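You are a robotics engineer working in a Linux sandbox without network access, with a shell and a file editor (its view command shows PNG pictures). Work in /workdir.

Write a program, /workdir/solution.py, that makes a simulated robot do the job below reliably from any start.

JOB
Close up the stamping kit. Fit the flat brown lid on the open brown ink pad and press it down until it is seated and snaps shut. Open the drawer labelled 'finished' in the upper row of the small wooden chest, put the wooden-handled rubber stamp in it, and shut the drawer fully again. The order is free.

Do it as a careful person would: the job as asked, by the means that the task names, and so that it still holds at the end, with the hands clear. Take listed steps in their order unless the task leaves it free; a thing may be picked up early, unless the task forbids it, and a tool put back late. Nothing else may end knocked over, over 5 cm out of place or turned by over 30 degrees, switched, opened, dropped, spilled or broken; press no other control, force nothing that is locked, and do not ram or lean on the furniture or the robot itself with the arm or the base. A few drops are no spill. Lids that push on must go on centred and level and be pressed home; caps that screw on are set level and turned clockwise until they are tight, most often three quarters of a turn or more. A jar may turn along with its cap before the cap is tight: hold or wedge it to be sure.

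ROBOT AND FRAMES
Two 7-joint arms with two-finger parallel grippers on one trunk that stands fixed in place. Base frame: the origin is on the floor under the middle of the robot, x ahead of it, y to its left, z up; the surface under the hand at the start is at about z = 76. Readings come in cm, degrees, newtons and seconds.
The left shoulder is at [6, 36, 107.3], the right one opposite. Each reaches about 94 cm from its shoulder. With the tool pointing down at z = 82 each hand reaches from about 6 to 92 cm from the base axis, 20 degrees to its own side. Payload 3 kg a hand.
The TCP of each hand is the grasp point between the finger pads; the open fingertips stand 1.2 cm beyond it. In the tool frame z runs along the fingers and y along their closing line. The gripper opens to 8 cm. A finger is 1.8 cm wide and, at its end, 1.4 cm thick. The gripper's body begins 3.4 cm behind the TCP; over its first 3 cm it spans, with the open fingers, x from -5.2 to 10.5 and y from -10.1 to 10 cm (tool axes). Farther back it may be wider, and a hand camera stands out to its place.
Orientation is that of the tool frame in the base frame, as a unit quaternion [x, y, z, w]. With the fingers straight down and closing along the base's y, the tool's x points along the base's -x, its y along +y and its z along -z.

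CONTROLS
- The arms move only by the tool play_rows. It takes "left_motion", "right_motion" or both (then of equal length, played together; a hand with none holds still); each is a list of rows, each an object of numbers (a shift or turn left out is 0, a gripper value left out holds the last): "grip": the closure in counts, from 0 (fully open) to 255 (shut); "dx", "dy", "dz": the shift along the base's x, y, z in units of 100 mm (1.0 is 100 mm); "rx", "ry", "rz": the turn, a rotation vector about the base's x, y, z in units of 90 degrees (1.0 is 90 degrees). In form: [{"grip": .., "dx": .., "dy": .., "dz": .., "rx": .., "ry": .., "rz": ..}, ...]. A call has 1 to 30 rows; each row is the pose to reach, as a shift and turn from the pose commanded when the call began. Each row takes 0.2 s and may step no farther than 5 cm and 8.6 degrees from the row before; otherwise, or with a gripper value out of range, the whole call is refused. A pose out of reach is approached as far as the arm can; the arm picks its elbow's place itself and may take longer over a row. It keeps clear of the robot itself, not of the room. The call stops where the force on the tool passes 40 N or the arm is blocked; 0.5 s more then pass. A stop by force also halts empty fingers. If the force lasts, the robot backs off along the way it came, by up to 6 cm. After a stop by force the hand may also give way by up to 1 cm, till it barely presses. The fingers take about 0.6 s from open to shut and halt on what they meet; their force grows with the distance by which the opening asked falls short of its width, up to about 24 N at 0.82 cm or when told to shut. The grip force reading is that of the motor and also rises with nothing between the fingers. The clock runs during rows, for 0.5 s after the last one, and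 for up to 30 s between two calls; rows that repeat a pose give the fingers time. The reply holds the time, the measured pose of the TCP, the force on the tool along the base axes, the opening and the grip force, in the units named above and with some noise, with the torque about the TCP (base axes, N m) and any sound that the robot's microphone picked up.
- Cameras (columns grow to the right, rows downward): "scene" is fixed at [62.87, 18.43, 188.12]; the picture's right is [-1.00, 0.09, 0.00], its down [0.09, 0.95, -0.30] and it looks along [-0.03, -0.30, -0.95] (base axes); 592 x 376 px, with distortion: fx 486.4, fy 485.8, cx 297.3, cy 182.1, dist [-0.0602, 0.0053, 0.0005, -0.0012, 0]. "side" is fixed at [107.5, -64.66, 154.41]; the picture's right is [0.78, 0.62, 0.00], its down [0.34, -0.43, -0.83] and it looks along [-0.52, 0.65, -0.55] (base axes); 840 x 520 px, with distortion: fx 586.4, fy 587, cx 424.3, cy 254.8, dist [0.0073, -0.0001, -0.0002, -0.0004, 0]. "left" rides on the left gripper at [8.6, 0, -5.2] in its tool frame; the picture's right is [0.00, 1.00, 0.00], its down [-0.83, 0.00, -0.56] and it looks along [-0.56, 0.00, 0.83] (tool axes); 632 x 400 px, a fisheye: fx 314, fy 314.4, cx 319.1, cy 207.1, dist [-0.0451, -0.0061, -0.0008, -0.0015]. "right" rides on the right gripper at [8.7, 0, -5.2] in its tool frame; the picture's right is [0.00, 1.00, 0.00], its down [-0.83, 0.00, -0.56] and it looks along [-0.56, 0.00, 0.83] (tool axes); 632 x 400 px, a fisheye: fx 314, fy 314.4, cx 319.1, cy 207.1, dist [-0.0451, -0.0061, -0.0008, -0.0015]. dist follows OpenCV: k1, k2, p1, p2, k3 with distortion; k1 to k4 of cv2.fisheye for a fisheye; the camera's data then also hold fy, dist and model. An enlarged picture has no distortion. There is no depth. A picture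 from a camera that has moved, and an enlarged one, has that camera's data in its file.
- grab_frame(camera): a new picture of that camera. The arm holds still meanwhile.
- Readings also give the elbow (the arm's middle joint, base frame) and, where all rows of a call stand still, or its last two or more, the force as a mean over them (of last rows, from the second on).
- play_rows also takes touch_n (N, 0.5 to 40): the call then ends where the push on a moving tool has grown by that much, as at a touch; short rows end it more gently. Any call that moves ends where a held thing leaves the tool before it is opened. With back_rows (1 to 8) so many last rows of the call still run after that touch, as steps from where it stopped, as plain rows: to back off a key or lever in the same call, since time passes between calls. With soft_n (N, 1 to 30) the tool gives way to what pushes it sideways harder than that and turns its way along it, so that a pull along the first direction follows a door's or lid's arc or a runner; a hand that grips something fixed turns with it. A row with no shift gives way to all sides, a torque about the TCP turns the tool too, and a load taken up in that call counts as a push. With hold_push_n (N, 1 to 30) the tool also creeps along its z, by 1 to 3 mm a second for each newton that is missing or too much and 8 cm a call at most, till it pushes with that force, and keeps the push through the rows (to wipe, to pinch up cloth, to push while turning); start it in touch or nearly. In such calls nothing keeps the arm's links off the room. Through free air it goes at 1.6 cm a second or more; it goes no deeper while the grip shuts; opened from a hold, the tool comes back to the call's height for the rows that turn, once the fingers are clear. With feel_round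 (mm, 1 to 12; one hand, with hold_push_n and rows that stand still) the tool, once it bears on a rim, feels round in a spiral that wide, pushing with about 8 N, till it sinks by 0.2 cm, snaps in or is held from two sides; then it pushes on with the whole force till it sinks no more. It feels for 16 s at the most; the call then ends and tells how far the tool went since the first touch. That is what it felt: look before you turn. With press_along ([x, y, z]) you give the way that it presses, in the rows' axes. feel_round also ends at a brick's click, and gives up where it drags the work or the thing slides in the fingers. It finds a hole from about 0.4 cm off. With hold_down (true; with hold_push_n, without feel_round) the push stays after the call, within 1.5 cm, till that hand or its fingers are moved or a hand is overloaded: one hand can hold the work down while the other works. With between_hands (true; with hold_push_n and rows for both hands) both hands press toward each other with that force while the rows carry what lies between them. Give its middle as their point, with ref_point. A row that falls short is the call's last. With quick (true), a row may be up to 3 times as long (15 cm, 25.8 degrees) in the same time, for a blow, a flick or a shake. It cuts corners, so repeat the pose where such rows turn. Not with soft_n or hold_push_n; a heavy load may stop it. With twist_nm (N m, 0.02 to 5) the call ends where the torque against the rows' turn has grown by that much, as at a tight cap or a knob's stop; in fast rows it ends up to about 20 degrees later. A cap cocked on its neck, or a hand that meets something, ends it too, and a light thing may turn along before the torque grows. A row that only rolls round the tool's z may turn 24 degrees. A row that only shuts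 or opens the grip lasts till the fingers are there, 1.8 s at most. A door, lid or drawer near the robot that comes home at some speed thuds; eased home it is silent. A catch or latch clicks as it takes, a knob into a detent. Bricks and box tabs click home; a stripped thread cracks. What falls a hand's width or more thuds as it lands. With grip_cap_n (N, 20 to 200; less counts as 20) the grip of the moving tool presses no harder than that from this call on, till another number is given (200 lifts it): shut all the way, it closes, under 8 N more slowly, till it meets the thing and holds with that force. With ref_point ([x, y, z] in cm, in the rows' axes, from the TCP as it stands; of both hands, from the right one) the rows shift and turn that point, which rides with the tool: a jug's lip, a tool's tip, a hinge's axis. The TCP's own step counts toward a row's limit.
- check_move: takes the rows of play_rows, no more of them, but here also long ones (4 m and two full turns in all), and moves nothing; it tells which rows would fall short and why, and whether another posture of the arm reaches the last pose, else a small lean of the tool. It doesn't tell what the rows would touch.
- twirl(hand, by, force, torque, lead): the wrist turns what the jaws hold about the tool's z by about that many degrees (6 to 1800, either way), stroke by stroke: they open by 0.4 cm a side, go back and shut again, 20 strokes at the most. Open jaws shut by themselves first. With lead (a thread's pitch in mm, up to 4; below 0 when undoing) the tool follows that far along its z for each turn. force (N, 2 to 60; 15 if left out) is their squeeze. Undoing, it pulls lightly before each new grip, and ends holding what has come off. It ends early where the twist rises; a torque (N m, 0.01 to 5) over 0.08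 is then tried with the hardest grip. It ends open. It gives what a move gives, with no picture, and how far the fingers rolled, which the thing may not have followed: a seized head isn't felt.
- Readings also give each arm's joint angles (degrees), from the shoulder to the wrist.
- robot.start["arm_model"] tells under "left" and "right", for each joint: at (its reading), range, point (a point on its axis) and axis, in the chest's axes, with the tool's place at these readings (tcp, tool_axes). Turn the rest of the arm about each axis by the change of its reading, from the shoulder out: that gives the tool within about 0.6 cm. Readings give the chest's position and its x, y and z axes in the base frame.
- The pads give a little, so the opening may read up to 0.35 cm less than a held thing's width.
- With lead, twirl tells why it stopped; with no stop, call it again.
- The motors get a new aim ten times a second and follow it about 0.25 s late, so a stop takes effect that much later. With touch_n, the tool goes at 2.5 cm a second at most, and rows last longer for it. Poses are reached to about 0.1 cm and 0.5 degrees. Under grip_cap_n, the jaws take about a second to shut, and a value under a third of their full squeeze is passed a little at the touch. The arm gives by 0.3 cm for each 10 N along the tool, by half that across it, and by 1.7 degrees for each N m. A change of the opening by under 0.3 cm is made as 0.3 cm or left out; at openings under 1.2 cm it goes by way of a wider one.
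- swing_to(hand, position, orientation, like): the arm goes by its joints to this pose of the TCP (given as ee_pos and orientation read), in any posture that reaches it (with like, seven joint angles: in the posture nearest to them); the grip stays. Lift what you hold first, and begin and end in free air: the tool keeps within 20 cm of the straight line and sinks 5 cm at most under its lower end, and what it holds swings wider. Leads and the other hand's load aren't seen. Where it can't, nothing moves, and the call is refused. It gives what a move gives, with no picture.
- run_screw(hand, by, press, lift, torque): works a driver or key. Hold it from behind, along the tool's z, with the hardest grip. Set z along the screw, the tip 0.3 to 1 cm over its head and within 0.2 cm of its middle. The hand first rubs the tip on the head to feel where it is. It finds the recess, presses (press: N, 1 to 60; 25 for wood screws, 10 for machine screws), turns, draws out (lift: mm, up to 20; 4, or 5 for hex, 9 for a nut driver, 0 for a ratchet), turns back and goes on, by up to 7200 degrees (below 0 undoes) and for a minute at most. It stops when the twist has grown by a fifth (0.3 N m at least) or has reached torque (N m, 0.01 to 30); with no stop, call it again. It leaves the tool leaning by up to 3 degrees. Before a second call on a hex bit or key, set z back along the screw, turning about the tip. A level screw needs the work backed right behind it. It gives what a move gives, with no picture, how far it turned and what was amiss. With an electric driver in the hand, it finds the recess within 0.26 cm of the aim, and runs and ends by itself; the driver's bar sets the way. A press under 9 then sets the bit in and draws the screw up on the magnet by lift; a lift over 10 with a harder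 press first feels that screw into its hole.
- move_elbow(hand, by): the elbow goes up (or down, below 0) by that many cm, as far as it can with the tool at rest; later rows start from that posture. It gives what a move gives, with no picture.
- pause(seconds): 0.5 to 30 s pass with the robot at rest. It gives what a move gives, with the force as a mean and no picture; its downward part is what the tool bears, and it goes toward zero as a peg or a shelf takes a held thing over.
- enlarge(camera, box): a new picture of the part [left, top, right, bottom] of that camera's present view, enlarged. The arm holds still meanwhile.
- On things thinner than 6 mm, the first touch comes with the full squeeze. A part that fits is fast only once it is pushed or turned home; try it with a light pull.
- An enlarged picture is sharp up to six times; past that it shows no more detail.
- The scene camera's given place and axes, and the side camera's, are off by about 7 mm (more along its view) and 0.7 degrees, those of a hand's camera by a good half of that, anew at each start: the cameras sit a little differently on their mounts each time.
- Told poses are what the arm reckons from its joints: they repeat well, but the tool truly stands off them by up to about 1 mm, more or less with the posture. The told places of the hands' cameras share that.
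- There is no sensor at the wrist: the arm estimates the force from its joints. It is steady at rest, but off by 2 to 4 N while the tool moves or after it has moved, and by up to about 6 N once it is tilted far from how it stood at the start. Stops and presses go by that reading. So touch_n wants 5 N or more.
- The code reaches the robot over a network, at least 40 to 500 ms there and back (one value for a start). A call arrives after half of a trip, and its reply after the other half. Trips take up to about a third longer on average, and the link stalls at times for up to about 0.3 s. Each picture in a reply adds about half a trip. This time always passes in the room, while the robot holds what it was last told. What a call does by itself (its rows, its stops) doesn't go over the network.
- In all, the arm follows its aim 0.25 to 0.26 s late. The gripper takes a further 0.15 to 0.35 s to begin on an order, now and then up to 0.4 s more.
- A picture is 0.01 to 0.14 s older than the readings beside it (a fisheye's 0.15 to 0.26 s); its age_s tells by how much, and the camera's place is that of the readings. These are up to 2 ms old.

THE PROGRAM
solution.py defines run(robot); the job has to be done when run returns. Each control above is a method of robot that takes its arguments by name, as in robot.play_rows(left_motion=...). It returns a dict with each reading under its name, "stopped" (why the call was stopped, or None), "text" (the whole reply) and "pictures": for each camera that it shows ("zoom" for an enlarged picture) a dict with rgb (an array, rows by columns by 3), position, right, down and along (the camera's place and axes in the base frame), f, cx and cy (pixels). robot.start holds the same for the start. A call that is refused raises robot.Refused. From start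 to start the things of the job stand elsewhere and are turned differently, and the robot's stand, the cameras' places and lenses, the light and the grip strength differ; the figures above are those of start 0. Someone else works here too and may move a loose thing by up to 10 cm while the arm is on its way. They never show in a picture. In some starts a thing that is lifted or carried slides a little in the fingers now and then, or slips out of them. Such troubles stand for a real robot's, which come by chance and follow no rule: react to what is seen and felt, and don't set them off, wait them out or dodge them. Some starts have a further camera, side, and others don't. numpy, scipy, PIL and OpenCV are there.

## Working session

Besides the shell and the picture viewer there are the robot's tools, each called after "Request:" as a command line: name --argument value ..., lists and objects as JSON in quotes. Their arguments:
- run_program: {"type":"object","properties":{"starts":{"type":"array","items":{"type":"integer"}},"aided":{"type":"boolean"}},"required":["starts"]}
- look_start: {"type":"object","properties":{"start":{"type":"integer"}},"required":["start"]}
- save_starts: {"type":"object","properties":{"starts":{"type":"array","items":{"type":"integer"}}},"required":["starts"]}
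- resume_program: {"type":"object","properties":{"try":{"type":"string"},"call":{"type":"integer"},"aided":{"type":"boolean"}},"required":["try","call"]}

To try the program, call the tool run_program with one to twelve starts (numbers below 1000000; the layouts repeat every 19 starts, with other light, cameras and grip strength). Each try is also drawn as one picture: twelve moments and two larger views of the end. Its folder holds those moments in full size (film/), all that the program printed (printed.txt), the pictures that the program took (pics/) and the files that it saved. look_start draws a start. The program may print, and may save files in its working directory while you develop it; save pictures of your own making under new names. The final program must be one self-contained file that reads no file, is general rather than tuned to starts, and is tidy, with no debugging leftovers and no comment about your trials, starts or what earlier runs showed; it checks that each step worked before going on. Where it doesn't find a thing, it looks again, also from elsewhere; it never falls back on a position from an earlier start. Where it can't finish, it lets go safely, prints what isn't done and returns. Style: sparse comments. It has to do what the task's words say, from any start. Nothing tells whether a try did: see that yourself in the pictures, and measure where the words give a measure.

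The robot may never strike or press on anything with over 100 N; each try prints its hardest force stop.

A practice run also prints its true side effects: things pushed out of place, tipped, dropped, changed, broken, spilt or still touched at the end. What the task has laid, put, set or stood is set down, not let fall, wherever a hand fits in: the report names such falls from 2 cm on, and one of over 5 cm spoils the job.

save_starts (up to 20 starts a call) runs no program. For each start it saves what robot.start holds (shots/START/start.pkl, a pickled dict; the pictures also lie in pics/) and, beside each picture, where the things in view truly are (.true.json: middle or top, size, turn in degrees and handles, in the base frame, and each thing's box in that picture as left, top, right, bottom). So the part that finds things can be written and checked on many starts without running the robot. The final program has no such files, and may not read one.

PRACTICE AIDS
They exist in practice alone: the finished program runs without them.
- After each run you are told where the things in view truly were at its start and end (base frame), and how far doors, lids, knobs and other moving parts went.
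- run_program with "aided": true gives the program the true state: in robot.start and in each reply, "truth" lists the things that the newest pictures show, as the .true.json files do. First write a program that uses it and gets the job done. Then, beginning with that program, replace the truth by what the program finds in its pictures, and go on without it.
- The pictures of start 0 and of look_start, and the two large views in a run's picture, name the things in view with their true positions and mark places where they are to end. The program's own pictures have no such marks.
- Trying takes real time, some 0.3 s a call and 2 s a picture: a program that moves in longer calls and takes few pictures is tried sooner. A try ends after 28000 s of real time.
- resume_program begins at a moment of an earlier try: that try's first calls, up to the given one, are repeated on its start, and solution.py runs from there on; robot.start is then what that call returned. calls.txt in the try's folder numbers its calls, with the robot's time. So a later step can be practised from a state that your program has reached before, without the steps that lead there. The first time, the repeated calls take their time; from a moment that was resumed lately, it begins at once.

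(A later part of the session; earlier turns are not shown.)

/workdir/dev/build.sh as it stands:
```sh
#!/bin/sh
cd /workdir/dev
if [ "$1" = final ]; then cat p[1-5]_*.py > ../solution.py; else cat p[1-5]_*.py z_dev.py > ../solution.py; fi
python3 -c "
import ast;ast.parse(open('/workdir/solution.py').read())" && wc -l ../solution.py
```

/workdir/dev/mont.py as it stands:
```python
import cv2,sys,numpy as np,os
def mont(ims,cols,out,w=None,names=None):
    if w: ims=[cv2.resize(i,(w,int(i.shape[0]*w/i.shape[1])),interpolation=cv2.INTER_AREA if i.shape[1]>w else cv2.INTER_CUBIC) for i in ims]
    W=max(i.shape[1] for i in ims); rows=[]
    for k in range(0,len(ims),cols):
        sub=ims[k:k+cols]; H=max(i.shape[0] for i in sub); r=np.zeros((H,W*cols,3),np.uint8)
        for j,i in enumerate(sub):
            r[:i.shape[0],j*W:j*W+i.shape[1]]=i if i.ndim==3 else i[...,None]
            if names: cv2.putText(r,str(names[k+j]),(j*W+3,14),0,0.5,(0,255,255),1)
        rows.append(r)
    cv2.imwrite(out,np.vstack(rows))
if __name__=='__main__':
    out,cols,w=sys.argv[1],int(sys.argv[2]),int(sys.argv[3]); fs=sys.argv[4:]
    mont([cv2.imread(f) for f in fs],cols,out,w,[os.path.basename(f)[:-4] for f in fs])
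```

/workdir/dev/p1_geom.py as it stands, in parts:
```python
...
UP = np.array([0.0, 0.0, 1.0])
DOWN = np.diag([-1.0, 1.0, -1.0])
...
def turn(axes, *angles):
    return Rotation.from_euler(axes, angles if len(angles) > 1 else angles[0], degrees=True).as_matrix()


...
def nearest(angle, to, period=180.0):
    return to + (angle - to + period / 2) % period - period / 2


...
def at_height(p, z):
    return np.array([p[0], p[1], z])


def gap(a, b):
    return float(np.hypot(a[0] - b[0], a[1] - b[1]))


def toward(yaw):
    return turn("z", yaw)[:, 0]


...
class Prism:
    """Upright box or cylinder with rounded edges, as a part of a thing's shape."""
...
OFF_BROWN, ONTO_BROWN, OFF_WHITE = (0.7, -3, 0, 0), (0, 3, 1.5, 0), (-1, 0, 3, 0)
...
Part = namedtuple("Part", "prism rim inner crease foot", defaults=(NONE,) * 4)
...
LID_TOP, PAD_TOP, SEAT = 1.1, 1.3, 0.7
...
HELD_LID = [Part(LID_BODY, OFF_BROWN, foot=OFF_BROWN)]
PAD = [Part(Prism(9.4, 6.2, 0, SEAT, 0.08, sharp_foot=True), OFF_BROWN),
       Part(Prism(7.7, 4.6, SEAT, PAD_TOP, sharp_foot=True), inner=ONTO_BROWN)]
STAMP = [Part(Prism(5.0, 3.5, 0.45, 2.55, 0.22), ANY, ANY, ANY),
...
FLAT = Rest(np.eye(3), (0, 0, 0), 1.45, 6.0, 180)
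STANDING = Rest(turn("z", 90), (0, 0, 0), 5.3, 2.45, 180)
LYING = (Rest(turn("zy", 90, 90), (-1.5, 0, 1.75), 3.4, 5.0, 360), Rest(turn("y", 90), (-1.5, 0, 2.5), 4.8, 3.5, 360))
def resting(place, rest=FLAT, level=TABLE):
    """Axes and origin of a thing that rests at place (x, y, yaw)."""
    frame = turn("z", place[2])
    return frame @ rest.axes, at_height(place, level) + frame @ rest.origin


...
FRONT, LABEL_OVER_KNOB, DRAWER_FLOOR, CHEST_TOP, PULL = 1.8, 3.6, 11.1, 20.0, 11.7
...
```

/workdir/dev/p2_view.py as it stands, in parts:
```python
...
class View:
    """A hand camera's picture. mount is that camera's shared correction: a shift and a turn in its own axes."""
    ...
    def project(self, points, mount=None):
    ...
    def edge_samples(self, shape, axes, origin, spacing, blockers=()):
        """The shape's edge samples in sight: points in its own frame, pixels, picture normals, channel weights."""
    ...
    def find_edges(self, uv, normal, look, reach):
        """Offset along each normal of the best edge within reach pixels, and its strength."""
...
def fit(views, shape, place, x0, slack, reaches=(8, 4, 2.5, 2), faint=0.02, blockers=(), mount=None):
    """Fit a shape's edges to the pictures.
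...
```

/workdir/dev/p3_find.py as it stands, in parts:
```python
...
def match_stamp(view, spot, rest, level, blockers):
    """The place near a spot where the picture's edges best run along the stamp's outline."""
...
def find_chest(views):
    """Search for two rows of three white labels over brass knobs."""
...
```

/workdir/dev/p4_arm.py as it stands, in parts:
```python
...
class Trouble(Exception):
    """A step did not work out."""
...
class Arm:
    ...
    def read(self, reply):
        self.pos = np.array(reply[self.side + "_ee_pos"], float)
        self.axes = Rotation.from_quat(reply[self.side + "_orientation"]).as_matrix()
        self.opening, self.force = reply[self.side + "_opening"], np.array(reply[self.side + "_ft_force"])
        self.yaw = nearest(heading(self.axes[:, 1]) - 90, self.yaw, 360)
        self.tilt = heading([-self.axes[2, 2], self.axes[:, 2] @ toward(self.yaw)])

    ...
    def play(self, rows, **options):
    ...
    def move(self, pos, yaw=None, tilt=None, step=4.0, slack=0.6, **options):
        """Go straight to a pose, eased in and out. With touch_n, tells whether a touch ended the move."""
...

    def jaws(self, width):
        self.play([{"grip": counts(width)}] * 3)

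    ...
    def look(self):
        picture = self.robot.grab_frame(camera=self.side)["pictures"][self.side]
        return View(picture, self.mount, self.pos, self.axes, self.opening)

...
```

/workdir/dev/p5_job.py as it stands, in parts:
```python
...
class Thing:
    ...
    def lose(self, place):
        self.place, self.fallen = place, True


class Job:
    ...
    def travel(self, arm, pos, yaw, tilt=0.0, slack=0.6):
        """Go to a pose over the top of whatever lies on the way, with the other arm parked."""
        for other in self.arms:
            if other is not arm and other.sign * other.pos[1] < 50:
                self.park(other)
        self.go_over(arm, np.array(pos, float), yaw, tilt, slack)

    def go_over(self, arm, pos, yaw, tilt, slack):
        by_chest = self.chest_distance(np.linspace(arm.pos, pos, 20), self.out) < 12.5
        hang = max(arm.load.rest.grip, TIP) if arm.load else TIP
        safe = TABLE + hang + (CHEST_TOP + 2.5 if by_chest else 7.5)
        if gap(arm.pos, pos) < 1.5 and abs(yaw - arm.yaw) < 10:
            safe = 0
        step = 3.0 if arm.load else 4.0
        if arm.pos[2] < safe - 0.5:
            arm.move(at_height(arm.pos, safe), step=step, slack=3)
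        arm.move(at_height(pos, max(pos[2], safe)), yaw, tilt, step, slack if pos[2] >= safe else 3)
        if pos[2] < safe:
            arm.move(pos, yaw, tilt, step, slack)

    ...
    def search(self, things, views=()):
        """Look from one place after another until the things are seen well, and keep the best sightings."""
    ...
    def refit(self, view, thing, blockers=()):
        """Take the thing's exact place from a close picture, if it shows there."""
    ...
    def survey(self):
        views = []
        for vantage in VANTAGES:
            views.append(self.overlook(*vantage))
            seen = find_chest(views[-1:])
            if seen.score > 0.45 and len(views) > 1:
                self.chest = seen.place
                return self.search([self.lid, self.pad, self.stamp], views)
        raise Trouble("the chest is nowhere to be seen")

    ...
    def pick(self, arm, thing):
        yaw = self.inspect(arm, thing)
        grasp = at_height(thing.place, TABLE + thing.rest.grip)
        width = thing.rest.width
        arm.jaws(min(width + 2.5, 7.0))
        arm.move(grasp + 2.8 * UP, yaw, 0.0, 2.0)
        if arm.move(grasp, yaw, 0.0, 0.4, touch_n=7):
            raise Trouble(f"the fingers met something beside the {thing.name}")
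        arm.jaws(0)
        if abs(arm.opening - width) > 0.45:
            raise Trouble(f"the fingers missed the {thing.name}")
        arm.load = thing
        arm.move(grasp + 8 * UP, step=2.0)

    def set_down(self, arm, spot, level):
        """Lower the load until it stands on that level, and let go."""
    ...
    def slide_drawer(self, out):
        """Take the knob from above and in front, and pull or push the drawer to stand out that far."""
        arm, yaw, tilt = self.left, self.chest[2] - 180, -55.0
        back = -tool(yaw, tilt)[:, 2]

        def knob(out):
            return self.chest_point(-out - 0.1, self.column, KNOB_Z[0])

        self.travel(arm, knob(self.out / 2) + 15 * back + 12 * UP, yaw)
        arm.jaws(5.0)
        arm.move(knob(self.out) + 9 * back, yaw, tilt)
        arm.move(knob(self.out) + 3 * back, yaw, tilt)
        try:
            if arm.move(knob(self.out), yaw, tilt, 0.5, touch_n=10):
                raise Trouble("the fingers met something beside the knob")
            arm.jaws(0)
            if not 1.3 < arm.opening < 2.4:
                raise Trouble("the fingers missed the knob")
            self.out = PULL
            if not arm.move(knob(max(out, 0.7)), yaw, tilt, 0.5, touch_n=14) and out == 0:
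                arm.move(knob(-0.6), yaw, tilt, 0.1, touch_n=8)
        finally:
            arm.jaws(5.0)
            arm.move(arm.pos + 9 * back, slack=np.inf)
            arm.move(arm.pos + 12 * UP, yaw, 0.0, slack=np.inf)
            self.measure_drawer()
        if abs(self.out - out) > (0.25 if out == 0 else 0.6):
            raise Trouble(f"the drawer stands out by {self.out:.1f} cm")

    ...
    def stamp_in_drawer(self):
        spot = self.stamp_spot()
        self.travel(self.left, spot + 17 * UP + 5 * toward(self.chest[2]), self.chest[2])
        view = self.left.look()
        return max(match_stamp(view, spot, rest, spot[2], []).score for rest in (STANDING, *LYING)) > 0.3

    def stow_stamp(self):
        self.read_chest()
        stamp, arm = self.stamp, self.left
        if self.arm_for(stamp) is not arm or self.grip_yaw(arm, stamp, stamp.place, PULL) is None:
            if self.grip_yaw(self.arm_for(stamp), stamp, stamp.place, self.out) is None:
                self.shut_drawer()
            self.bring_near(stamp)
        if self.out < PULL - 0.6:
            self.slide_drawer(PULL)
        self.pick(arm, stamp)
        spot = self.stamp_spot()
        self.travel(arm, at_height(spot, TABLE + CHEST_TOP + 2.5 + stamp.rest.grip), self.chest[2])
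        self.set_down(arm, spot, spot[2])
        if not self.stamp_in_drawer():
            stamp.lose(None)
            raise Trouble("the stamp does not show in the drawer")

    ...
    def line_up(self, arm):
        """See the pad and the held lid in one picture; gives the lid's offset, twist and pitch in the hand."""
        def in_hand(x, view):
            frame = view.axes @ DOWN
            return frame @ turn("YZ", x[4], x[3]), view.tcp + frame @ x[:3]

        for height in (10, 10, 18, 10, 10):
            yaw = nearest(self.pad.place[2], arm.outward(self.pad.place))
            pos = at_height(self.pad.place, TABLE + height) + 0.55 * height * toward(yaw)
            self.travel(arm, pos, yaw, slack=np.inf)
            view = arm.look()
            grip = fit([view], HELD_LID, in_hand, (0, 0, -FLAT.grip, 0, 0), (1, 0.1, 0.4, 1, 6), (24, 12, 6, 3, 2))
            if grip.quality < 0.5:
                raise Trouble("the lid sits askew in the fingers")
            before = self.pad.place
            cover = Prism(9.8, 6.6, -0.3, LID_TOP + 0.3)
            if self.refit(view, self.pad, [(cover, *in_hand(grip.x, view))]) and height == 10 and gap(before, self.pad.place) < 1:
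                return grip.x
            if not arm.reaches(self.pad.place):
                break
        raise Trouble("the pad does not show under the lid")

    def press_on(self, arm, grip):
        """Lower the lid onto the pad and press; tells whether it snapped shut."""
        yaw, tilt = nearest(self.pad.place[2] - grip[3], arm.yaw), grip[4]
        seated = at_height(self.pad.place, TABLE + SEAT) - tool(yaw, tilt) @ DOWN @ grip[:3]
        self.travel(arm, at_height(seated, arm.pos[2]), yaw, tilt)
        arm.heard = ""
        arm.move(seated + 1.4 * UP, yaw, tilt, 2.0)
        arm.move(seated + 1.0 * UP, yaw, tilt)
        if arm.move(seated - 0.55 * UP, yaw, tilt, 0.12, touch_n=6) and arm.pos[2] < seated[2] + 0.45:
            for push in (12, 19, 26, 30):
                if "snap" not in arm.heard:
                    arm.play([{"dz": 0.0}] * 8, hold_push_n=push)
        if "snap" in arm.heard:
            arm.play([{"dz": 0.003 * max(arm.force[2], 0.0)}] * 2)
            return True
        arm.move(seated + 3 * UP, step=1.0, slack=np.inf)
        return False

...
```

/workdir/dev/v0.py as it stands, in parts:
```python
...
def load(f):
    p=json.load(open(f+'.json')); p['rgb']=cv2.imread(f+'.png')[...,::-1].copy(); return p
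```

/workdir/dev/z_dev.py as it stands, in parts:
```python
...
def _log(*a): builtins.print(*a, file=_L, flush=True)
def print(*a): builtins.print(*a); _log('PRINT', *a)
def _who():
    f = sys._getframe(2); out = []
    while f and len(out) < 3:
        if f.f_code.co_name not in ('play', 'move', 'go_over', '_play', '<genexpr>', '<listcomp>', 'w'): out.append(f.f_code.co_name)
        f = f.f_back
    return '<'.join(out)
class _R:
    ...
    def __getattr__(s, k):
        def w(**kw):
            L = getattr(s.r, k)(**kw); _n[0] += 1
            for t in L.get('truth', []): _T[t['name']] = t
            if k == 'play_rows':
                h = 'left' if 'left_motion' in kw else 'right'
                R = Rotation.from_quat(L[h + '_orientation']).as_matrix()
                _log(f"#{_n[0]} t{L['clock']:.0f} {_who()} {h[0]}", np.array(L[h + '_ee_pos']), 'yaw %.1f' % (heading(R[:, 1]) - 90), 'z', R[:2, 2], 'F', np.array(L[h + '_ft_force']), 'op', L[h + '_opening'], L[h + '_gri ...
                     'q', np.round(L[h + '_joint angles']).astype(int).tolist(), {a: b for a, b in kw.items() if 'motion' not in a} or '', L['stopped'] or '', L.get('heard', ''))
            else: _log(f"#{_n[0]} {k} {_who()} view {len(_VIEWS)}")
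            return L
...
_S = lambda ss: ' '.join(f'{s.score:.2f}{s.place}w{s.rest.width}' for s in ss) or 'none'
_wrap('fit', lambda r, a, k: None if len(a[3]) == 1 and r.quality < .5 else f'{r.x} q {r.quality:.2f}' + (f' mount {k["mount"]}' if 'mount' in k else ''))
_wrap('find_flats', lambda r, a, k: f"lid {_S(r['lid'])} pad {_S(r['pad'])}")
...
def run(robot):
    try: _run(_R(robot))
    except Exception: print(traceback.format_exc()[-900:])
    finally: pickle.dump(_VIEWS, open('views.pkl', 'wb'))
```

```bash
cd /workdir/dev; python3 - <<'E'
s=open('p4_arm.py').read()
s=s.replace('''        self.yaw = nearest(heading''','''        self.swivel = reply[self.side + "_joint angles"][2]
        self.yaw = nearest(heading''')
s=s.replace('''    def jaws(self''','''    def raise_elbow(self):
        if abs(self.swivel) > 30 and not self.load:
            self.read(self.robot.move_elbow(hand=self.side, by=30))

    def jaws(self''')
open('p4_arm.py','w').write(s)
s=open('p5_job.py').read()
s=s.replace('''        arm.move(at_height(pos, max(pos[2], safe)), yaw, tilt, step, slack if pos[2] >= safe else 3)
''','''        if safe:
            arm.raise_elbow()
        arm.move(at_height(pos, max(pos[2], safe)), yaw, tilt, step, slack if pos[2] >= safe else 3)
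''')
s=s.replace('''            seen = find_chest(views[-1:])
            if seen.score > 0.45 and len(views) > 1:
''','''            seen = find_chest(views[-1:])
            if seen.score > 0.6 and len(views) > 1:
''')
s=s.replace('''                arm.move(knob(-0.6), yaw, tilt, 0.1, touch_n=8)
''','''                arm.move(knob(-0.6), yaw, tilt, 0.1, touch_n=8)
                arm.move(arm.pos + 0.2 * toward(self.chest[2]), slack=np.inf)
''')
s=s.replace('''        self.travel(self.left, spot + 17 * UP + 5 * toward(self.chest[2]), self.chest[2])
        view = self.left.look()
        return max(match_stamp(view, spot, rest, spot[2], []).score for rest in (STANDING, *LYING)) > 0.3
''','''        self.travel(self.left, spot + 16 * UP, self.chest[2], slack=np.inf)
        view = self.left.look()
        front = [(Prism(1.6, 12, 9.5, 19, centre=(FRONT + 0.8 - self.out, self.column)), *resting(self.chest))]
        return max(match_stamp(view, spot, rest, spot[2], front).score for rest in (STANDING, *LYING)) > 0.3
''')
s=s.replace('''        self.set_down(arm, spot, spot[2])
        if not''','''        self.set_down(arm, spot, spot[2])
        stamp.place = None
        if not''').replace('stamp.lose(None)','stamp.fallen = True')
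open('p5_job.py','w').write(s)
s=open('z_dev.py').read()
s=s.replace("""            if k == 'play_rows':
                h = 'left' if 'left_motion' in kw else 'right'""","""            if k in ('play_rows', 'move_elbow'):
                h = kw.get('hand') or ('left' if 'left_motion' in kw else 'right')""")
s=s.replace("L['stopped'] or ''","(L['stopped'] or '').replace('the force on the tool changed by as much as was asked; the commanded pose now lies on the row\\'s line, as far along as the tool got','TOUCH').replace('stopped in ','')")
s=s.replace("('play', 'move', 'go_over', '_play', '<genexpr>', '<listcomp>', 'w')","('play', 'move', 'go_over', '_play', '<genexpr>', '<listcomp>', 'w', 'run', 'look')").replace("len(out) < 3","len(out) < 2")
s=s.replace("and r.quality < .5","and r.quality < .6")
open('z_dev.py','w').write(s)
E
./build.sh
```

```text
1052 ../solution.py
```

Request:
run_program --starts '[2,3,4,5,6,7]' --aided true

```text
start 2: the program ran to its end; ended at 241 s after 105 calls; force stops 0; side effects: none; picture: runs/007_start2/film.png
truly, at the start (base frame, cm): dye ink pad middle [36.6, 14.4, 76.6], turned 39.0 degrees; finished drawer middle [80.1, 13.7, 89.1], slid to 0.0 (shut 0.0, open 12.0); rubber stamp middle [34.3, -24.2, 78.9], turned -15.0 degrees
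truly, at the end (base frame, cm): dye ink pad middle [36.7, 14.3, 76.6], turned 39.0 degrees; finished drawer middle [80.1, 13.8, 89.1], slid to 0.0 (shut 0.0, open 12.0); rubber stamp middle [79.2, 13.9, 90.1], turned 89.0 degrees
truly, parts that move: finished drawer slides from 0 (shut) to 120 (open) mm: 0 at the start, 0 to 116.5 on the way, 0 at the end; circles drawer slides from 0 (shut) to 120 (open) mm: 0 at the start, 0 to 0 on the way, 0 at the end; rings drawer slides from 0 (shut) to 120 (open) mm: 0 at the start, 0 to 0 on the way, 0 at the end; magnets drawer slides from 0 (shut) to 120 (open) mm: 0 at the start, 0 to 0.2 on the way, 0.2 at the end; domes drawer slides from 0 (shut) to 120 (open) mm: 0 at the start, 0 to 0 on the way, 0 at the end; caps drawer slides from 0 (shut) to 120 (open) mm: 0 at the start, 0 to 0 on the way, 0 at the end

start 3: the program ran to its end; ended at 226 s after 98 calls; force stops 0; side effects: none; picture: runs/007_start3/film.png
truly, at the start (base frame, cm): dye ink pad middle [43.9, -21.3, 76.6], turned -81.0 degrees; finished drawer middle [80.1, 13.7, 89.1], slid to 0.0 (shut 0.0, open 12.0); rubber stamp middle [44.9, -3.8, 78.9], turned -95.0 degrees
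truly, at the end (base frame, cm): dye ink pad middle [44.0, -21.4, 76.6], turned -81.0 degrees; finished drawer middle [80.2, 13.6, 89.1], slid to 0.01 (shut 0.0, open 12.0); rubber stamp middle [79.4, 13.6, 90.1], turned -90.0 degrees
truly, parts that move: finished drawer slides from 0 (shut) to 120 (open) mm: 0 at the start, 0 to 118.2 on the way, 0.1 at the end; circles drawer slides from 0 (shut) to 120 (open) mm: 0 at the start, 0 to 0 on the way, 0 at the end; rings drawer slides from 0 (shut) to 120 (open) mm: 0 at the start, 0 to 0.1 on the way, 0.1 at the end; magnets drawer slides from 0 (shut) to 120 (open) mm: 0 at the start, 0 to 0 on the way, 0 at the end; domes drawer slides from 0 (shut) to 120 (open) mm: 0 at the start, 0 to 0 on the way, 0 at the end; caps drawer slides from 0 (shut) to 120 (open) mm: 0 at the start, 0 to 0.2 on the way, 0.2 at the end

start 4: the program ran to its end; ended at 213 s after 96 calls; force stops 0; side effects: none; picture: runs/007_start4/film.png
truly, at the start (base frame, cm): dye ink pad middle [46.1, -12.3, 76.6], turned -24.0 degrees; finished drawer middle [85.1, 13.7, 89.1], slid to 0.0 (shut 0.0, open 12.0); rubber stamp middle [50.4, -24.6, 78.9], turned -127.0 degrees
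truly, at the end (base frame, cm): dye ink pad middle [46.0, -12.3, 76.6], turned -24.0 degrees; finished drawer middle [85.3, 13.6, 89.1], slid to -0.0 (shut 0.0, open 12.0); rubber stamp middle [84.4, 13.5, 90.1], turned -90.0 degrees
truly, parts that move: finished drawer slides from 0 (shut) to 120 (open) mm: 0 at the start, 0 to 116.8 on the way, -0 at the end; circles drawer slides from 0 (shut) to 120 (open) mm: 0 at the start, 0 to 0 on the way, 0 at the end; magnets drawer slides from 0 (shut) to 120 (open) mm: 0 at the start, 0 to 0 on the way, 0 at the end; domes drawer slides from 0 (shut) to 120 (open) mm: 0 at the start, 0 to 0 on the way, 0 at the end; rings drawer slides from 0 (shut) to 120 (open) mm: 0 at the start, 0 to 0 on the way, 0 at the end; caps drawer slides from 0 (shut) to 120 (open) mm: 0 at the start, 0 to 0.1 on the way, 0 at the end

start 5: the program ran to its end; ended at 244 s after 98 calls; force stops 0; side effects: none; picture: runs/007_start5/film.png
truly, at the start (base frame, cm): dye ink pad middle [41.0, -7.1, 76.6], turned 75.0 degrees; finished drawer middle [80.1, 8.7, 89.1], slid to 0.0 (shut 0.0, open 12.0); rubber stamp middle [40.5, -20.9, 78.9], turned -90.0 degrees
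truly, at the end (base frame, cm): dye ink pad middle [41.0, -7.2, 76.6], turned 75.0 degrees; finished drawer middle [80.2, 8.7, 89.1], slid to -0.0 (shut 0.0, open 12.0); rubber stamp middle [79.3, 8.8, 90.1], turned -90.0 degrees
truly, parts that move: finished drawer slides from 0 (shut) to 120 (open) mm: 0 at the start, 0 to 117.8 on the way, -0 at the end; circles drawer slides from 0 (shut) to 120 (open) mm: 0 at the start, 0 to 0 on the way, 0 at the end; rings drawer slides from 0 (shut) to 120 (open) mm: 0 at the start, 0 to 0 on the way, 0 at the end; magnets drawer slides from 0 (shut) to 120 (open) mm: 0 at the start, 0 to 0.1 on the way, 0.1 at the end; domes drawer slides from 0 (shut) to 120 (open) mm: 0 at the start, 0 to 0 on the way, 0 at the end; caps drawer slides from 0 (shut) to 120 (open) mm: 0 at the start, 0 to 0 on the way, 0 at the end

start 6: the program ran to its end; ended at 225 s after 98 calls; force stops 0; side effects: none; picture: runs/007_start6/film.png
truly, at the start (base frame, cm): dye ink pad middle [46.7, 12.2, 76.6], turned -163.0 degrees; finished drawer middle [85.1, 13.7, 89.1], slid to 0.0 (shut 0.0, open 12.0); rubber stamp middle [48.1, -18.4, 78.9], turned 135.0 degrees; finished drawer tray top [86.4, 13.7, 87.1], turned -90.0 degrees
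truly, at the end (base frame, cm): dye ink pad middle [46.7, 12.2, 76.6], turned -163.0 degrees; finished drawer middle [85.1, 13.7, 89.1], slid to 0.01 (shut 0.0, open 12.0); rubber stamp middle [84.1, 13.7, 90.1], turned -90.0 degrees
truly, parts that move: finished drawer slides from 0 (shut) to 120 (open) mm: 0 at the start, 0 to 117.1 on the way, 0.1 at the end; circles drawer slides from 0 (shut) to 120 (open) mm: 0 at the start, 0 to 0 on the way, 0 at the end; magnets drawer slides from 0 (shut) to 120 (open) mm: 0 at the start, 0 to 0 on the way, 0 at the end; domes drawer slides from 0 (shut) to 120 (open) mm: 0 at the start, 0 to 0 on the way, 0 at the end; rings drawer slides from 0 (shut) to 120 (open) mm: 0 at the start, 0 to 0.2 on the way, 0.2 at the end; caps drawer slides from 0 (shut) to 120 (open) mm: 0 at the start, 0 to 0.1 on the way, 0.1 at the end

start 7: the program ran to its end; ended at 248 s after 108 calls; force stops 0; side effects: none; picture: runs/007_start7/film.png
truly, at the start (base frame, cm): dye ink pad middle [55.8, -8.9, 76.6], turned 116.0 degrees; finished drawer middle [90.1, 3.7, 89.1], slid to 0.0 (shut 0.0, open 12.0); rubber stamp middle [44.6, -25.8, 78.9], turned 158.0 degrees; finished drawer tray top [91.4, 3.7, 87.1], turned -90.0 degrees
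truly, at the end (base frame, cm): dye ink pad middle [55.8, -8.8, 76.6], turned 116.0 degrees; finished drawer middle [90.2, 3.7, 89.1], slid to 0.0 (shut 0.0, open 12.0); rubber stamp middle [89.2, 3.6, 90.1], turned -92.0 degrees
truly, parts that move: finished drawer slides from 0 (shut) to 120 (open) mm: 0 at the start, 0 to 117.4 on the way, 0 at the end; magnets drawer slides from 0 (shut) to 120 (open) mm: 0 at the start, 0 to 0 on the way, 0 at the end; circles drawer slides from 0 (shut) to 120 (open) mm: 0 at the start, 0 to 0 on the way, 0 at the end; domes drawer slides from 0 (shut) to 120 (open) mm: 0 at the start, 0 to 0 on the way, 0 at the end; rings drawer slides from 0 (shut) to 120 (open) mm: 0 at the start, 0 to 0.1 on the way, 0.1 at the end; caps drawer slides from 0 (shut) to 120 (open) mm: 0 at the start, 0 to 0 on the way, 0 at the end
putting the stamp in the drawer: the fingers missed the stamp
```

```bash
cd /workdir; cat > dev/summ.py <<'E'
import sys,re,glob
for d in sorted(sum([glob.glob(f'/workdir/runs/{a}') for a in sys.argv[1:]],[])):
    try: L=open(d+'/log.txt').read().splitlines()
    except FileNotFoundError: continue
    def q(tag): return [l.split(' q ')[1][:4] for l in L if l.strip().startswith('fit '+tag) and ' q ' in l]
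    cal=q('calibrate'); 
    st=[re.search(r'(\d\.\d\d)\[|none',l).group(0)[:4] for l in L if 'find_stamps' in l]
    ind=max([l.split()[2][:4] for l in L if 'match_stamp' in l] or ['-'])
    push=[re.search(r"hold_push_n': (\d+)",l).group(1)+('!' if 'snap' in l else '') for l in L if 'hold_push_n' in l]
    ref=[l.split(' q ')[1][:4] for l in L if l.strip().startswith('fit refit<line_up')]
    md=[re.search(r'\[ ?(-?[\d.]+)',l).group(1) for l in L if 'fit measure_drawer' in l][-1:]
    fin=[re.search(r'([\d.]+) ?\] q (....)',l).groups() for l in L if l.strip().startswith('fit close_pad') or l.strip().startswith('fit pad_closed')]
    print(d.split('/')[-1],'cal',min(cal or ['-']),'word',[l.split()[2] for l in L if 'word_match' in l][:2],'stamp',st[:7],'in',ind,'shut',md,'held',q('line_up'),'pad',ref,'push',push,'snap' if any('snap' in l for l in L) else 'NOSNAP',fin)
    for l in L:
        if l.startswith('PRINT'): print('     ',l[6:200])
E
python3 dev/summ.py '007*' | tr -d "'"; grep -B14 -A12 PRINT runs/007_start7/log.txt | cut -c1-170
```

```text
007_start2 cal 0.86 word [0.90, 0.55] stamp [none, 0.31, none, 0.32, 0.52, 0.63] in 0.69 shut [4.14] held [0.93] pad [0.90] push [] snap [(0.81, 0.99)]
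007_start3 cal 0.81 word [0.95, 0.54] stamp [0.45, 0.68] in 0.75 shut [-0.1] held [0.99] pad [0.81] push [12!] snap [(0.77, 0.99)]
007_start4 cal 0.89 word [0.91, 0.54] stamp [0.38, 0.73] in 0.67 shut [3.91] held [0.96] pad [0.73] push [12!] snap [(0.77, 0.96)]
007_start5 cal 0.79 word [0.93, 0.55] stamp [0.49, 0.72] in 0.73 shut [7.35] held [0.94] pad [0.85] push [12!] snap [(0.72, 0.99)]
007_start6 cal 0.87 word [0.92, 0.55] stamp [0.55, 0.68] in 0.73 shut [4.] held [0.88] pad [0.74] push [12!] snap [(0.77, 1.00)]
007_start7 cal 0.90 word [0.95, 0.55] stamp [0.52, 0.59, 0.64, 0.54] in 0.69 shut [4.03] held [0.99] pad [0.78] push [12!] snap [(0.76, 1.00)]
      putting the stamp in the drawer: the fingers missed the stamp
#37 t86 travel<view_chest l [ 67.75  13.24 107.65] yaw -44.9 z [ 0.11 -0.11] F [ 0.3 -1.2  0. ] op 5.02 0.1 q [21, 15, -1, 100, 5, 57, -28]   
#38 t89 travel<view_chest l [ 69.45  16.42 107.99] yaw -0.2 z [0.21 0.01] F [ 0.8 -0.7  0. ] op 5.02 0.1 q [25, 14, -8, 102, -3, 53, 19]   
#39 grab_frame view_chest<measure_drawer view 11
      fit measure_drawer<slide_drawer [11.66] q 0.97 0.0s
      fit measure_drawer<slide_drawer [11.66] q 0.97 0.0s
#40 t94 travel<inspect l [ 44.42 -25.76  99.66] yaw -112.2 z [-0. -0.] F [ 0.5 -0.3  0.5] op 5.02 0.1 q [47, 38, 16, 76, -10, 68, -49]   
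#41 t96 travel<inspect l [ 44.47 -25.74  89.33] yaw -111.6 z [-0. -0.] F [-0.2 -0.3  1.2] op 5.02 0.0 q [47, 44, 15, 81, -12, 57, -47]   
#42 grab_frame inspect<pick view 12
      find_stamps sightings<refit 0.59[ 44.6  -25.87  68.  ]w2.45 0.57[ 44.63 -25.86  68.  ]w2.45 0.7s
      fit refit<inspect [ 44.61 -25.86  68.6 ] q 0.74 0.0s
#43 t99 jaws<pick l [ 44.46 -25.74  89.34] yaw -111.5 z [-0. -0.] F [-0.3 -0.5  1.2] op 5.02 0.1 q [47, 44, 15, 81, -12, 57, -47]   
#44 t101 pick<stow_stamp l [ 44.56 -25.93  84.12] yaw -111.4 z [ 0.   -0.01] F [ 0.2 -0.6  0.9] op 5.02 0.0 q [47, 49, 14, 81, -13, 52, -46]   
#45 t104 pick<stow_stamp l [ 44.65 -25.85  81.28] yaw -111.5 z [0. 0.] F [0.6 0.5 1.3] op 5.02 0.1 q [49, 52, 12, 80, -12, 50, -47] {'touch_n': 7}  
#46 t106 jaws<pick l [ 44.65 -25.85  81.29] yaw -111.5 z [0. 0.] F [0.7 0.4 1.3] op 0.0 16.1 q [49, 52, 12, 80, -12, 50, -47]   
PRINT putting the stamp in the drawer: the fingers missed the stamp
#47 t108 jaws<let_go l [ 44.65 -25.85  81.29] yaw -111.5 z [0. 0.] F [0.8 0.5 1.3] op 7.02 0.0 q [49, 52, 12, 80, -12, 50, -47]   
#48 t110 let_go<<module> l [ 44.63 -25.79  89.29] yaw -111.5 z [0. 0.] F [-0.2 -0.3  0.5] op 7.02 0.1 q [48, 44, 14, 80, -12, 57, -48]   
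#49 t112 jaws<let_go r [ 36.01 -54.03 120.01] yaw 0.1 z [0. 0.] F [-0.8  0.5  0.7] op 7.0 0.1 q [-8, -40, -17, 135, -11, 84, -20]   
#50 t113 travel<inspect l [ 44.58 -25.92  89.32] yaw -111.5 z [0. 0.] F [ 0.3 -0.7  0.6] op 7.02 0.0 q [48, 44, 14, 80, -12, 57, -48]   
#51 grab_frame inspect<pick view 13
      find_stamps sightings<refit 0.64[ 47.78 -30.32  68.  ]w2.45 1.0s
      fit refit<inspect [ 47.78 -30.24  71.17] q 0.82 0.0s
#52 t116 travel<inspect l [ 47.77 -30.26  89.29] yaw -108.8 z [ 0. -0.] F [ 0.2 -0.7  0.5] op 7.02 0.0 q [51, 58, 12, 56, -11, 67, -47]   
#53 grab_frame inspect<pick view 14
      find_stamps sightings<refit 0.54[ 47.85 -30.2   72.  ]w2.45 0.52[ 47.85 -30.24  72.  ]w2.45 0.7s
      fit refit<inspect [ 47.83 -30.26  72.76] q 0.75 0.0s
#54 t119 jaws<pick l [ 47.78 -30.24  89.29] yaw -108.8 z [ 0. -0.] F [ 0.3 -0.6  0.4] op 4.92 0.1 q [51, 58, 12, 56, -11, 67, -47]   
```

```bash
cd /workdir/dev; cat >> lib.py <<'E'
def views(run):
    out=[]
    for d in pickle.load(open(f'/workdir/runs/{run}/views.pkl','rb')):
        p=dict(d['pic']); p['rgb']=cv2.imdecode(p['rgb'],1)
        v=View(p,d['mount'].copy(),d['tcp'],d['axes'],d['opening']); v.who=d['who']; v.truth=d['truth']; v.call=d['call']; out.append(v)
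    return out
def marks(v,shape,axes,origin,blockers=(),im=None,k=2):
    if im is None:
        im=cv2.resize(v.rgb[...,::-1],None,fx=k,fy=k,interpolation=cv2.INTER_CUBIC); im=np.clip(im*(220/np.percentile(im,98)),0,255).astype(np.uint8)
    _,uv,n,look=v.edge_samples(shape,axes,origin,.25,blockers); o,st=v.find_edges(uv,n,look,2)
    for p,a,b in zip((uv+.5)*k-.5,o,st): cv2.circle(im,(int(p[0]*8),int(p[1]*8)),8,(0,255,0) if abs(a)<1.2 and b>.02 else (0,0,255) if b>.02 else (255,100,0),-1,cv2.LINE_AA,3)
    return im
def in_hand(x, view):
    frame = view.axes @ DOWN
    return frame @ turn("YZ", x[4], x[3]), view.tcp + frame @ x[:3]
E
cat > t13.py <<'E'
from lib import *
ims=[]
for r in ('007_start4','007_start6','006_start1'):
    v=[v for v in views(r) if 'line_up' in v.who][0]; t=v.truth['dye ink pad']
    g=fit([v], HELD_LID, in_hand, (0, 0, -FLAT.grip, 0, 0), (1, 0.1, 0.4, 1, 6), (24, 12, 6, 3, 2))
    f=fit([v],PAD,lambda x,_:resting(x),[*t['centre'][:2],t['yaw']],(1,1,8))
    im=marks(v,PAD,*resting(f.x)); im=marks(v,HELD_LID,*in_hand(g.x,v),im=im)
    ims.append(im[:760,400:880])
    print(g,f,t['centre'],t['yaw'],v.truth.get('ink pad lid'))
cv2.imwrite('/workdir/tmp/a.png',np.hstack(ims))
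E
python3 t13.py
```

```text
Fit(x=array([ 0.06, -0.05, -1.51,  0.42,  0.01]), quality=0.9615384615384616) Fit(x=array([ 46.04, -12.26, -24.11]), quality=0.7288135593220338) [46.1, -12.3, 76.6] -24.0 {'name': 'ink pad lid', 'centre': [51.1, -14.4, 85.1], 'size': [9.2, 6.0, 1.1], 'yaw': -24.0, 'tilt': 0, 'foot_top_z': [84.5, 85.6]}
Fit(x=array([-0.15, -0.06, -1.45, -0.1 , -0.17]), quality=0.8774434226877181) Fit(x=array([  46.66,   12.02, -162.94]), quality=0.8125) [46.7, 12.2, 76.6] -163.0 {'name': 'ink pad lid', 'centre': [51.8, 13.6, 85.1], 'size': [9.2, 6.0, 1.1], 'yaw': 17.0, 'tilt': 1, 'foot_top_z': [84.5, 85.6]}
Fit(x=array([ 0.14,  0.02, -1.41,  0.28, -0.62]), quality=0.70625) Fit(x=array([ 49.42,  -2.53, 159.68]), quality=0.7482517482517482) [49.4, -2.5, 76.6] 159.0 {'name': 'ink pad lid', 'centre': [54.5, -4.5, 85.1], 'size': [9.2, 6.0, 1.1], 'yaw': -21.0, 'tilt': 1, 'foot_top_z': [84.5, 85.7]}
```

View /workdir/tmp/a.png

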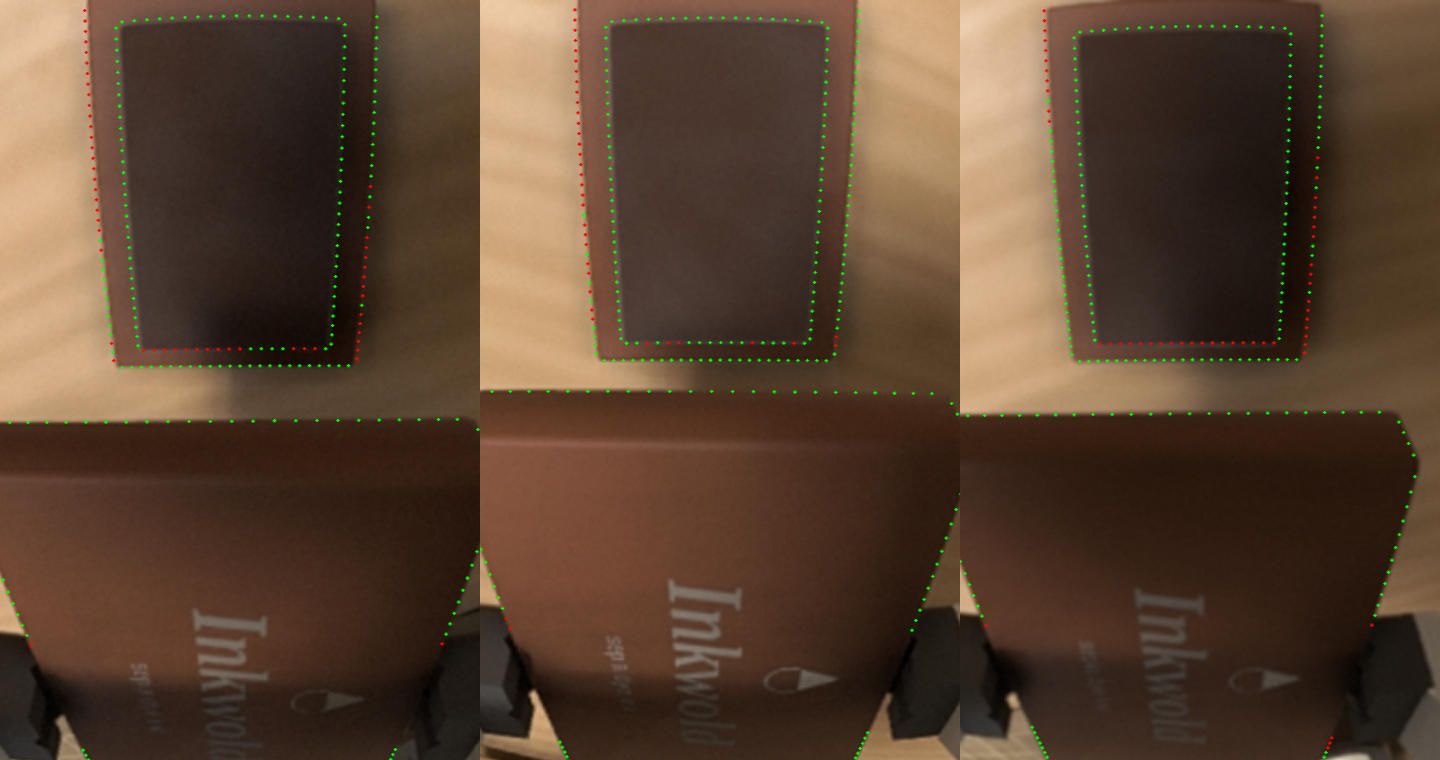

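```bash
cd /workdir/dev; cat > t14.py <<'E'
from lib import *
from scipy.optimize import minimize
import glob
V=[]
for r in sorted(glob.glob('/workdir/runs/00[67]*')):
    vs=views(r.split('/')[-1])
    for v in vs:
        if 'line_up' in v.who or ('inspect' in v.who and 'close_pad' in v.who and 'pick' not in v.who):
            t=v.truth['dye ink pad']; f=fit([v],PAD,lambda x,_:resting(x),[*t['centre'][:2],t['yaw']],(1,1,8),(14,7,3,2)); V.append((v,f.x,f.quality))
print(len(V),np.array([q for *_,q in V]))
mk=lambda d:[Part(Prism(d[0],d[1],0,SEAT,0.08,sharp_foot=True),OFF_BROWN),Part(Prism(d[2],d[3],SEAT,PAD_TOP,sharp_foot=True),inner=ONTO_BROWN)]
d=np.array([9.4,6.2,7.7,4.6])
for it in range(4):
    res=[[] for _ in range(4)]; Q=[]
    for v,x,_ in V:
        f=fit([v],mk(d),lambda x,_:resting(x),x,(1,1,8),(4,3,2)); Q.append(f.quality)
        A,o=resting(f.x); p,uv,n,look=v.edge_samples(mk(d),A,o,.25); off,st=v.find_edges(uv,n,look,3)
        for k,(ax,half) in enumerate(((0,d[0]/2),(1,d[1]/2),(0,d[2]/2),(1,d[3]/2))):
            m=(np.abs(np.abs(p[:,ax])-half)<.1)&((look[:,0]>0)==(k<2))&(st>.02)
            sides=[]
            for sg in (1,-1):
                mm=m&(p[:,ax]*sg>0)
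                if mm.sum()<5: continue
                e=np.eye(3)[ax]*sg*.01; rate=((v.project((p[mm]+e)@A.T+o)-uv[mm])*n[mm]).sum(1)/.01
                sides.append(np.median(off[mm]/rate))
            if len(sides)==2: res[k].append(sum(sides))
    print(d,np.array(Q),[f'{np.mean(r):.3f}+-{np.std(r):.3f}' for r in res]); d=d+[np.mean(r) for r in res]
E
python3 t14.py
```

```text
16 [0.8  0.82 0.88 0.76 0.97 0.9  0.94 0.76 0.77 0.73 0.91 0.78 0.94 0.82 0.79 0.78]
[9.4 6.2 7.7 4.6] [0.8  0.82 0.88 0.76 0.97 0.9  0.94 0.76 0.77 0.73 0.91 0.78 0.95 0.82 0.79 0.78] ['nan+-nan', '-0.104+-0.012', '0.108+-0.026', '0.023+-0.020']
numpy/_core/fromnumeric.py:3860: RuntimeWarning: Mean of empty slice.
  return _methods._mean(a, axis=axis, dtype=dtype,
numpy/_core/_methods.py:144: RuntimeWarning: invalid value encountered in scalar divide
  ret = ret.dtype.type(ret / rcount)
numpy/_core/_methods.py:222: RuntimeWarning: Degrees of freedom <= 0 for slice
  ret = _var(a, axis=axis, dtype=dtype, out=out, ddof=ddof,
numpy/_core/_methods.py:180: RuntimeWarning: invalid value encountered in divide
  arrmean = um.true_divide(arrmean, div, out=arrmean,
numpy/_core/_methods.py:214: RuntimeWarning: invalid value encountered in scalar divide
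  ret = ret.dtype.type(ret / rcount)
Traceback (most recent call last):
  File "/workdir/dev/t14.py", line 16, in <module>
    f=fit([v],mk(d),lambda x,_:resting(x),x,(1,1,8),(4,3,2)); Q.append(f.quality)
  File "/workdir/dev/p2_view.py", line 107, in fit
    points, uv, normal, look = view.edge_samples(shape, axes, origin, spacing, blockers)
                               ~~~~~~~~~~~~~~~~~^^^^^^^^^^^^^^^^^^^^^^^^^^^^^^^^^^^^^^^^
  File "/workdir/dev/p2_view.py", line 63, in edge_samples
    e = outline(shape, (self.camera()[0] - origin) @ axes, spacing)
  File "/workdir/dev/p1_geom.py", line 127, in outline
    e = part.prism.edges(eye, spacing)
  File "/workdir/dev/p1_geom.py", line 99, in edges
    n = max(1, int(round(np.linalg.norm(b - a) / spacing)))
                   ~~~~~^^^^^^^^^^^^^^^^^^^^^^^^^^^^^^^^^
ValueError: cannot convert float NaN to integer
```

```bash
cd /workdir/dev; sed -i 's/if len(sides)==2: res\[k\].append(sum(sides))/if sides: res[k].append(2*np.mean(sides))/' t14.py; cat >> t14.py <<'E'
E=[]
for v,x,_ in V:
    f=fit([v],mk(d),lambda x,_:resting(x),x,(1,1,8),(4,3,2)); t=v.truth['dye ink pad']; fr=v.axes@DOWN
    E.append([*((f.x[:2]-t['centre'][:2])@fr[:2,:2]),*((x[:2]-t['centre'][:2])@fr[:2,:2])])
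print(np.mean(E,0),np.std(E,0))
E
python3 t14.py
```

```text
16 [0.8  0.82 0.88 0.76 0.97 0.9  0.94 0.76 0.77 0.73 0.91 0.78 0.94 0.82 0.79 0.78]
[9.4 6.2 7.7 4.6] [0.8  0.82 0.88 0.76 0.97 0.9  0.94 0.76 0.77 0.73 0.91 0.78 0.95 0.82 0.79 0.78] ['-0.012+-0.016', '-0.104+-0.012', '0.065+-0.062', '0.023+-0.020']
[9.39 6.1  7.76 4.62] [0.94 0.97 0.95 0.91 0.98 0.98 0.97 0.98 0.94 0.99 0.99 0.94 0.99 1.   0.95 0.97] ['-0.007+-0.027', '-0.001+-0.012', '0.009+-0.051', '-0.000+-0.019']
[9.38 6.09 7.77 4.62] [0.94 0.97 0.95 0.93 0.98 0.98 0.97 0.98 0.94 0.99 0.99 0.94 0.99 1.   0.95 0.99] ['-0.004+-0.030', '0.000+-0.012', '-0.001+-0.051', '0.000+-0.019']
[9.38 6.09 7.77 4.62] [0.94 0.97 0.95 0.93 0.98 0.98 0.97 0.98 0.94 0.99 0.99 0.96 0.99 1.   0.95 0.99] ['-0.002+-0.029', '-0.000+-0.012', '-0.002+-0.052', '0.000+-0.019']
[-0.01 -0.03 -0.02 -0.03] [0.07 0.07 0.06 0.07]
```

```bash
cd /workdir/dev; python3 - <<'E'
s=open('p1_geom.py').read()
s=s.replace('Prism(9.4, 6.2, 0, SEAT','Prism(9.38, 6.1, 0, SEAT').replace('Prism(7.7, 4.6, SEAT','Prism(7.77, 4.62, SEAT')
open('p1_geom.py','w').write(s)
s=open('p5_job.py').read()
s=s.replace('''        arm.move(grasp + 2.8 * UP, yaw, 0.0, 2.0)
''','''        arm.move(grasp + 2.8 * UP, yaw, 0.0, 2.0)
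        if not self.refit(arm.look(), thing) or gap(grasp, thing.place) > 0.5:
            raise Trouble(f"the {thing.name} is no longer between the fingers")
''')
s=s.replace('''        for height in (10, 10, 18, 10, 10):''','''        for height in (12, 12, 22, 12, 12):''')
s=s.replace('''0.55 * height * toward(yaw)''','''4.4 * toward(yaw)''').replace('height == 10','height == 12')
s=s.replace('''                if "snap" not in arm.heard:
                    arm.play([{"dz": 0.0}] * 8, hold_push_n=push)
''','''                arm.play([{"dz": 0.0}] * 8, hold_push_n=push)
                if "snap" in arm.heard:
                    break
''')
s=s.replace('''0.003 * max(arm.force[2], 0.0)''','''0.004 * max(arm.force[2], 0.0)''')
open('p5_job.py','w').write(s)
s=open('z_dev.py').read()
s=s.replace('''    finally: pickle''','''    finally:
        for n in ('ink pad lid', 'dye ink pad', 'rubber stamp'): _log('TRUE', n, {k: v for k, v in _T.get(n, {}).items() if k in ('centre', 'yaw', 'tilt', 'foot_top_z')})
        pickle''')
open('z_dev.py','w').write(s)
s=open('summ.py').read()
s=s.replace('''md=[re.search(r'\\[ ?(-?[\\d.]+)',l).group(1) for l in L if 'fit measure_drawer' in l][-1:]''','''md=[]''').replace("'shut',md,","")
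open('summ.py','w').write(s)
E
./build.sh
```

```text
1057 ../solution.py
```

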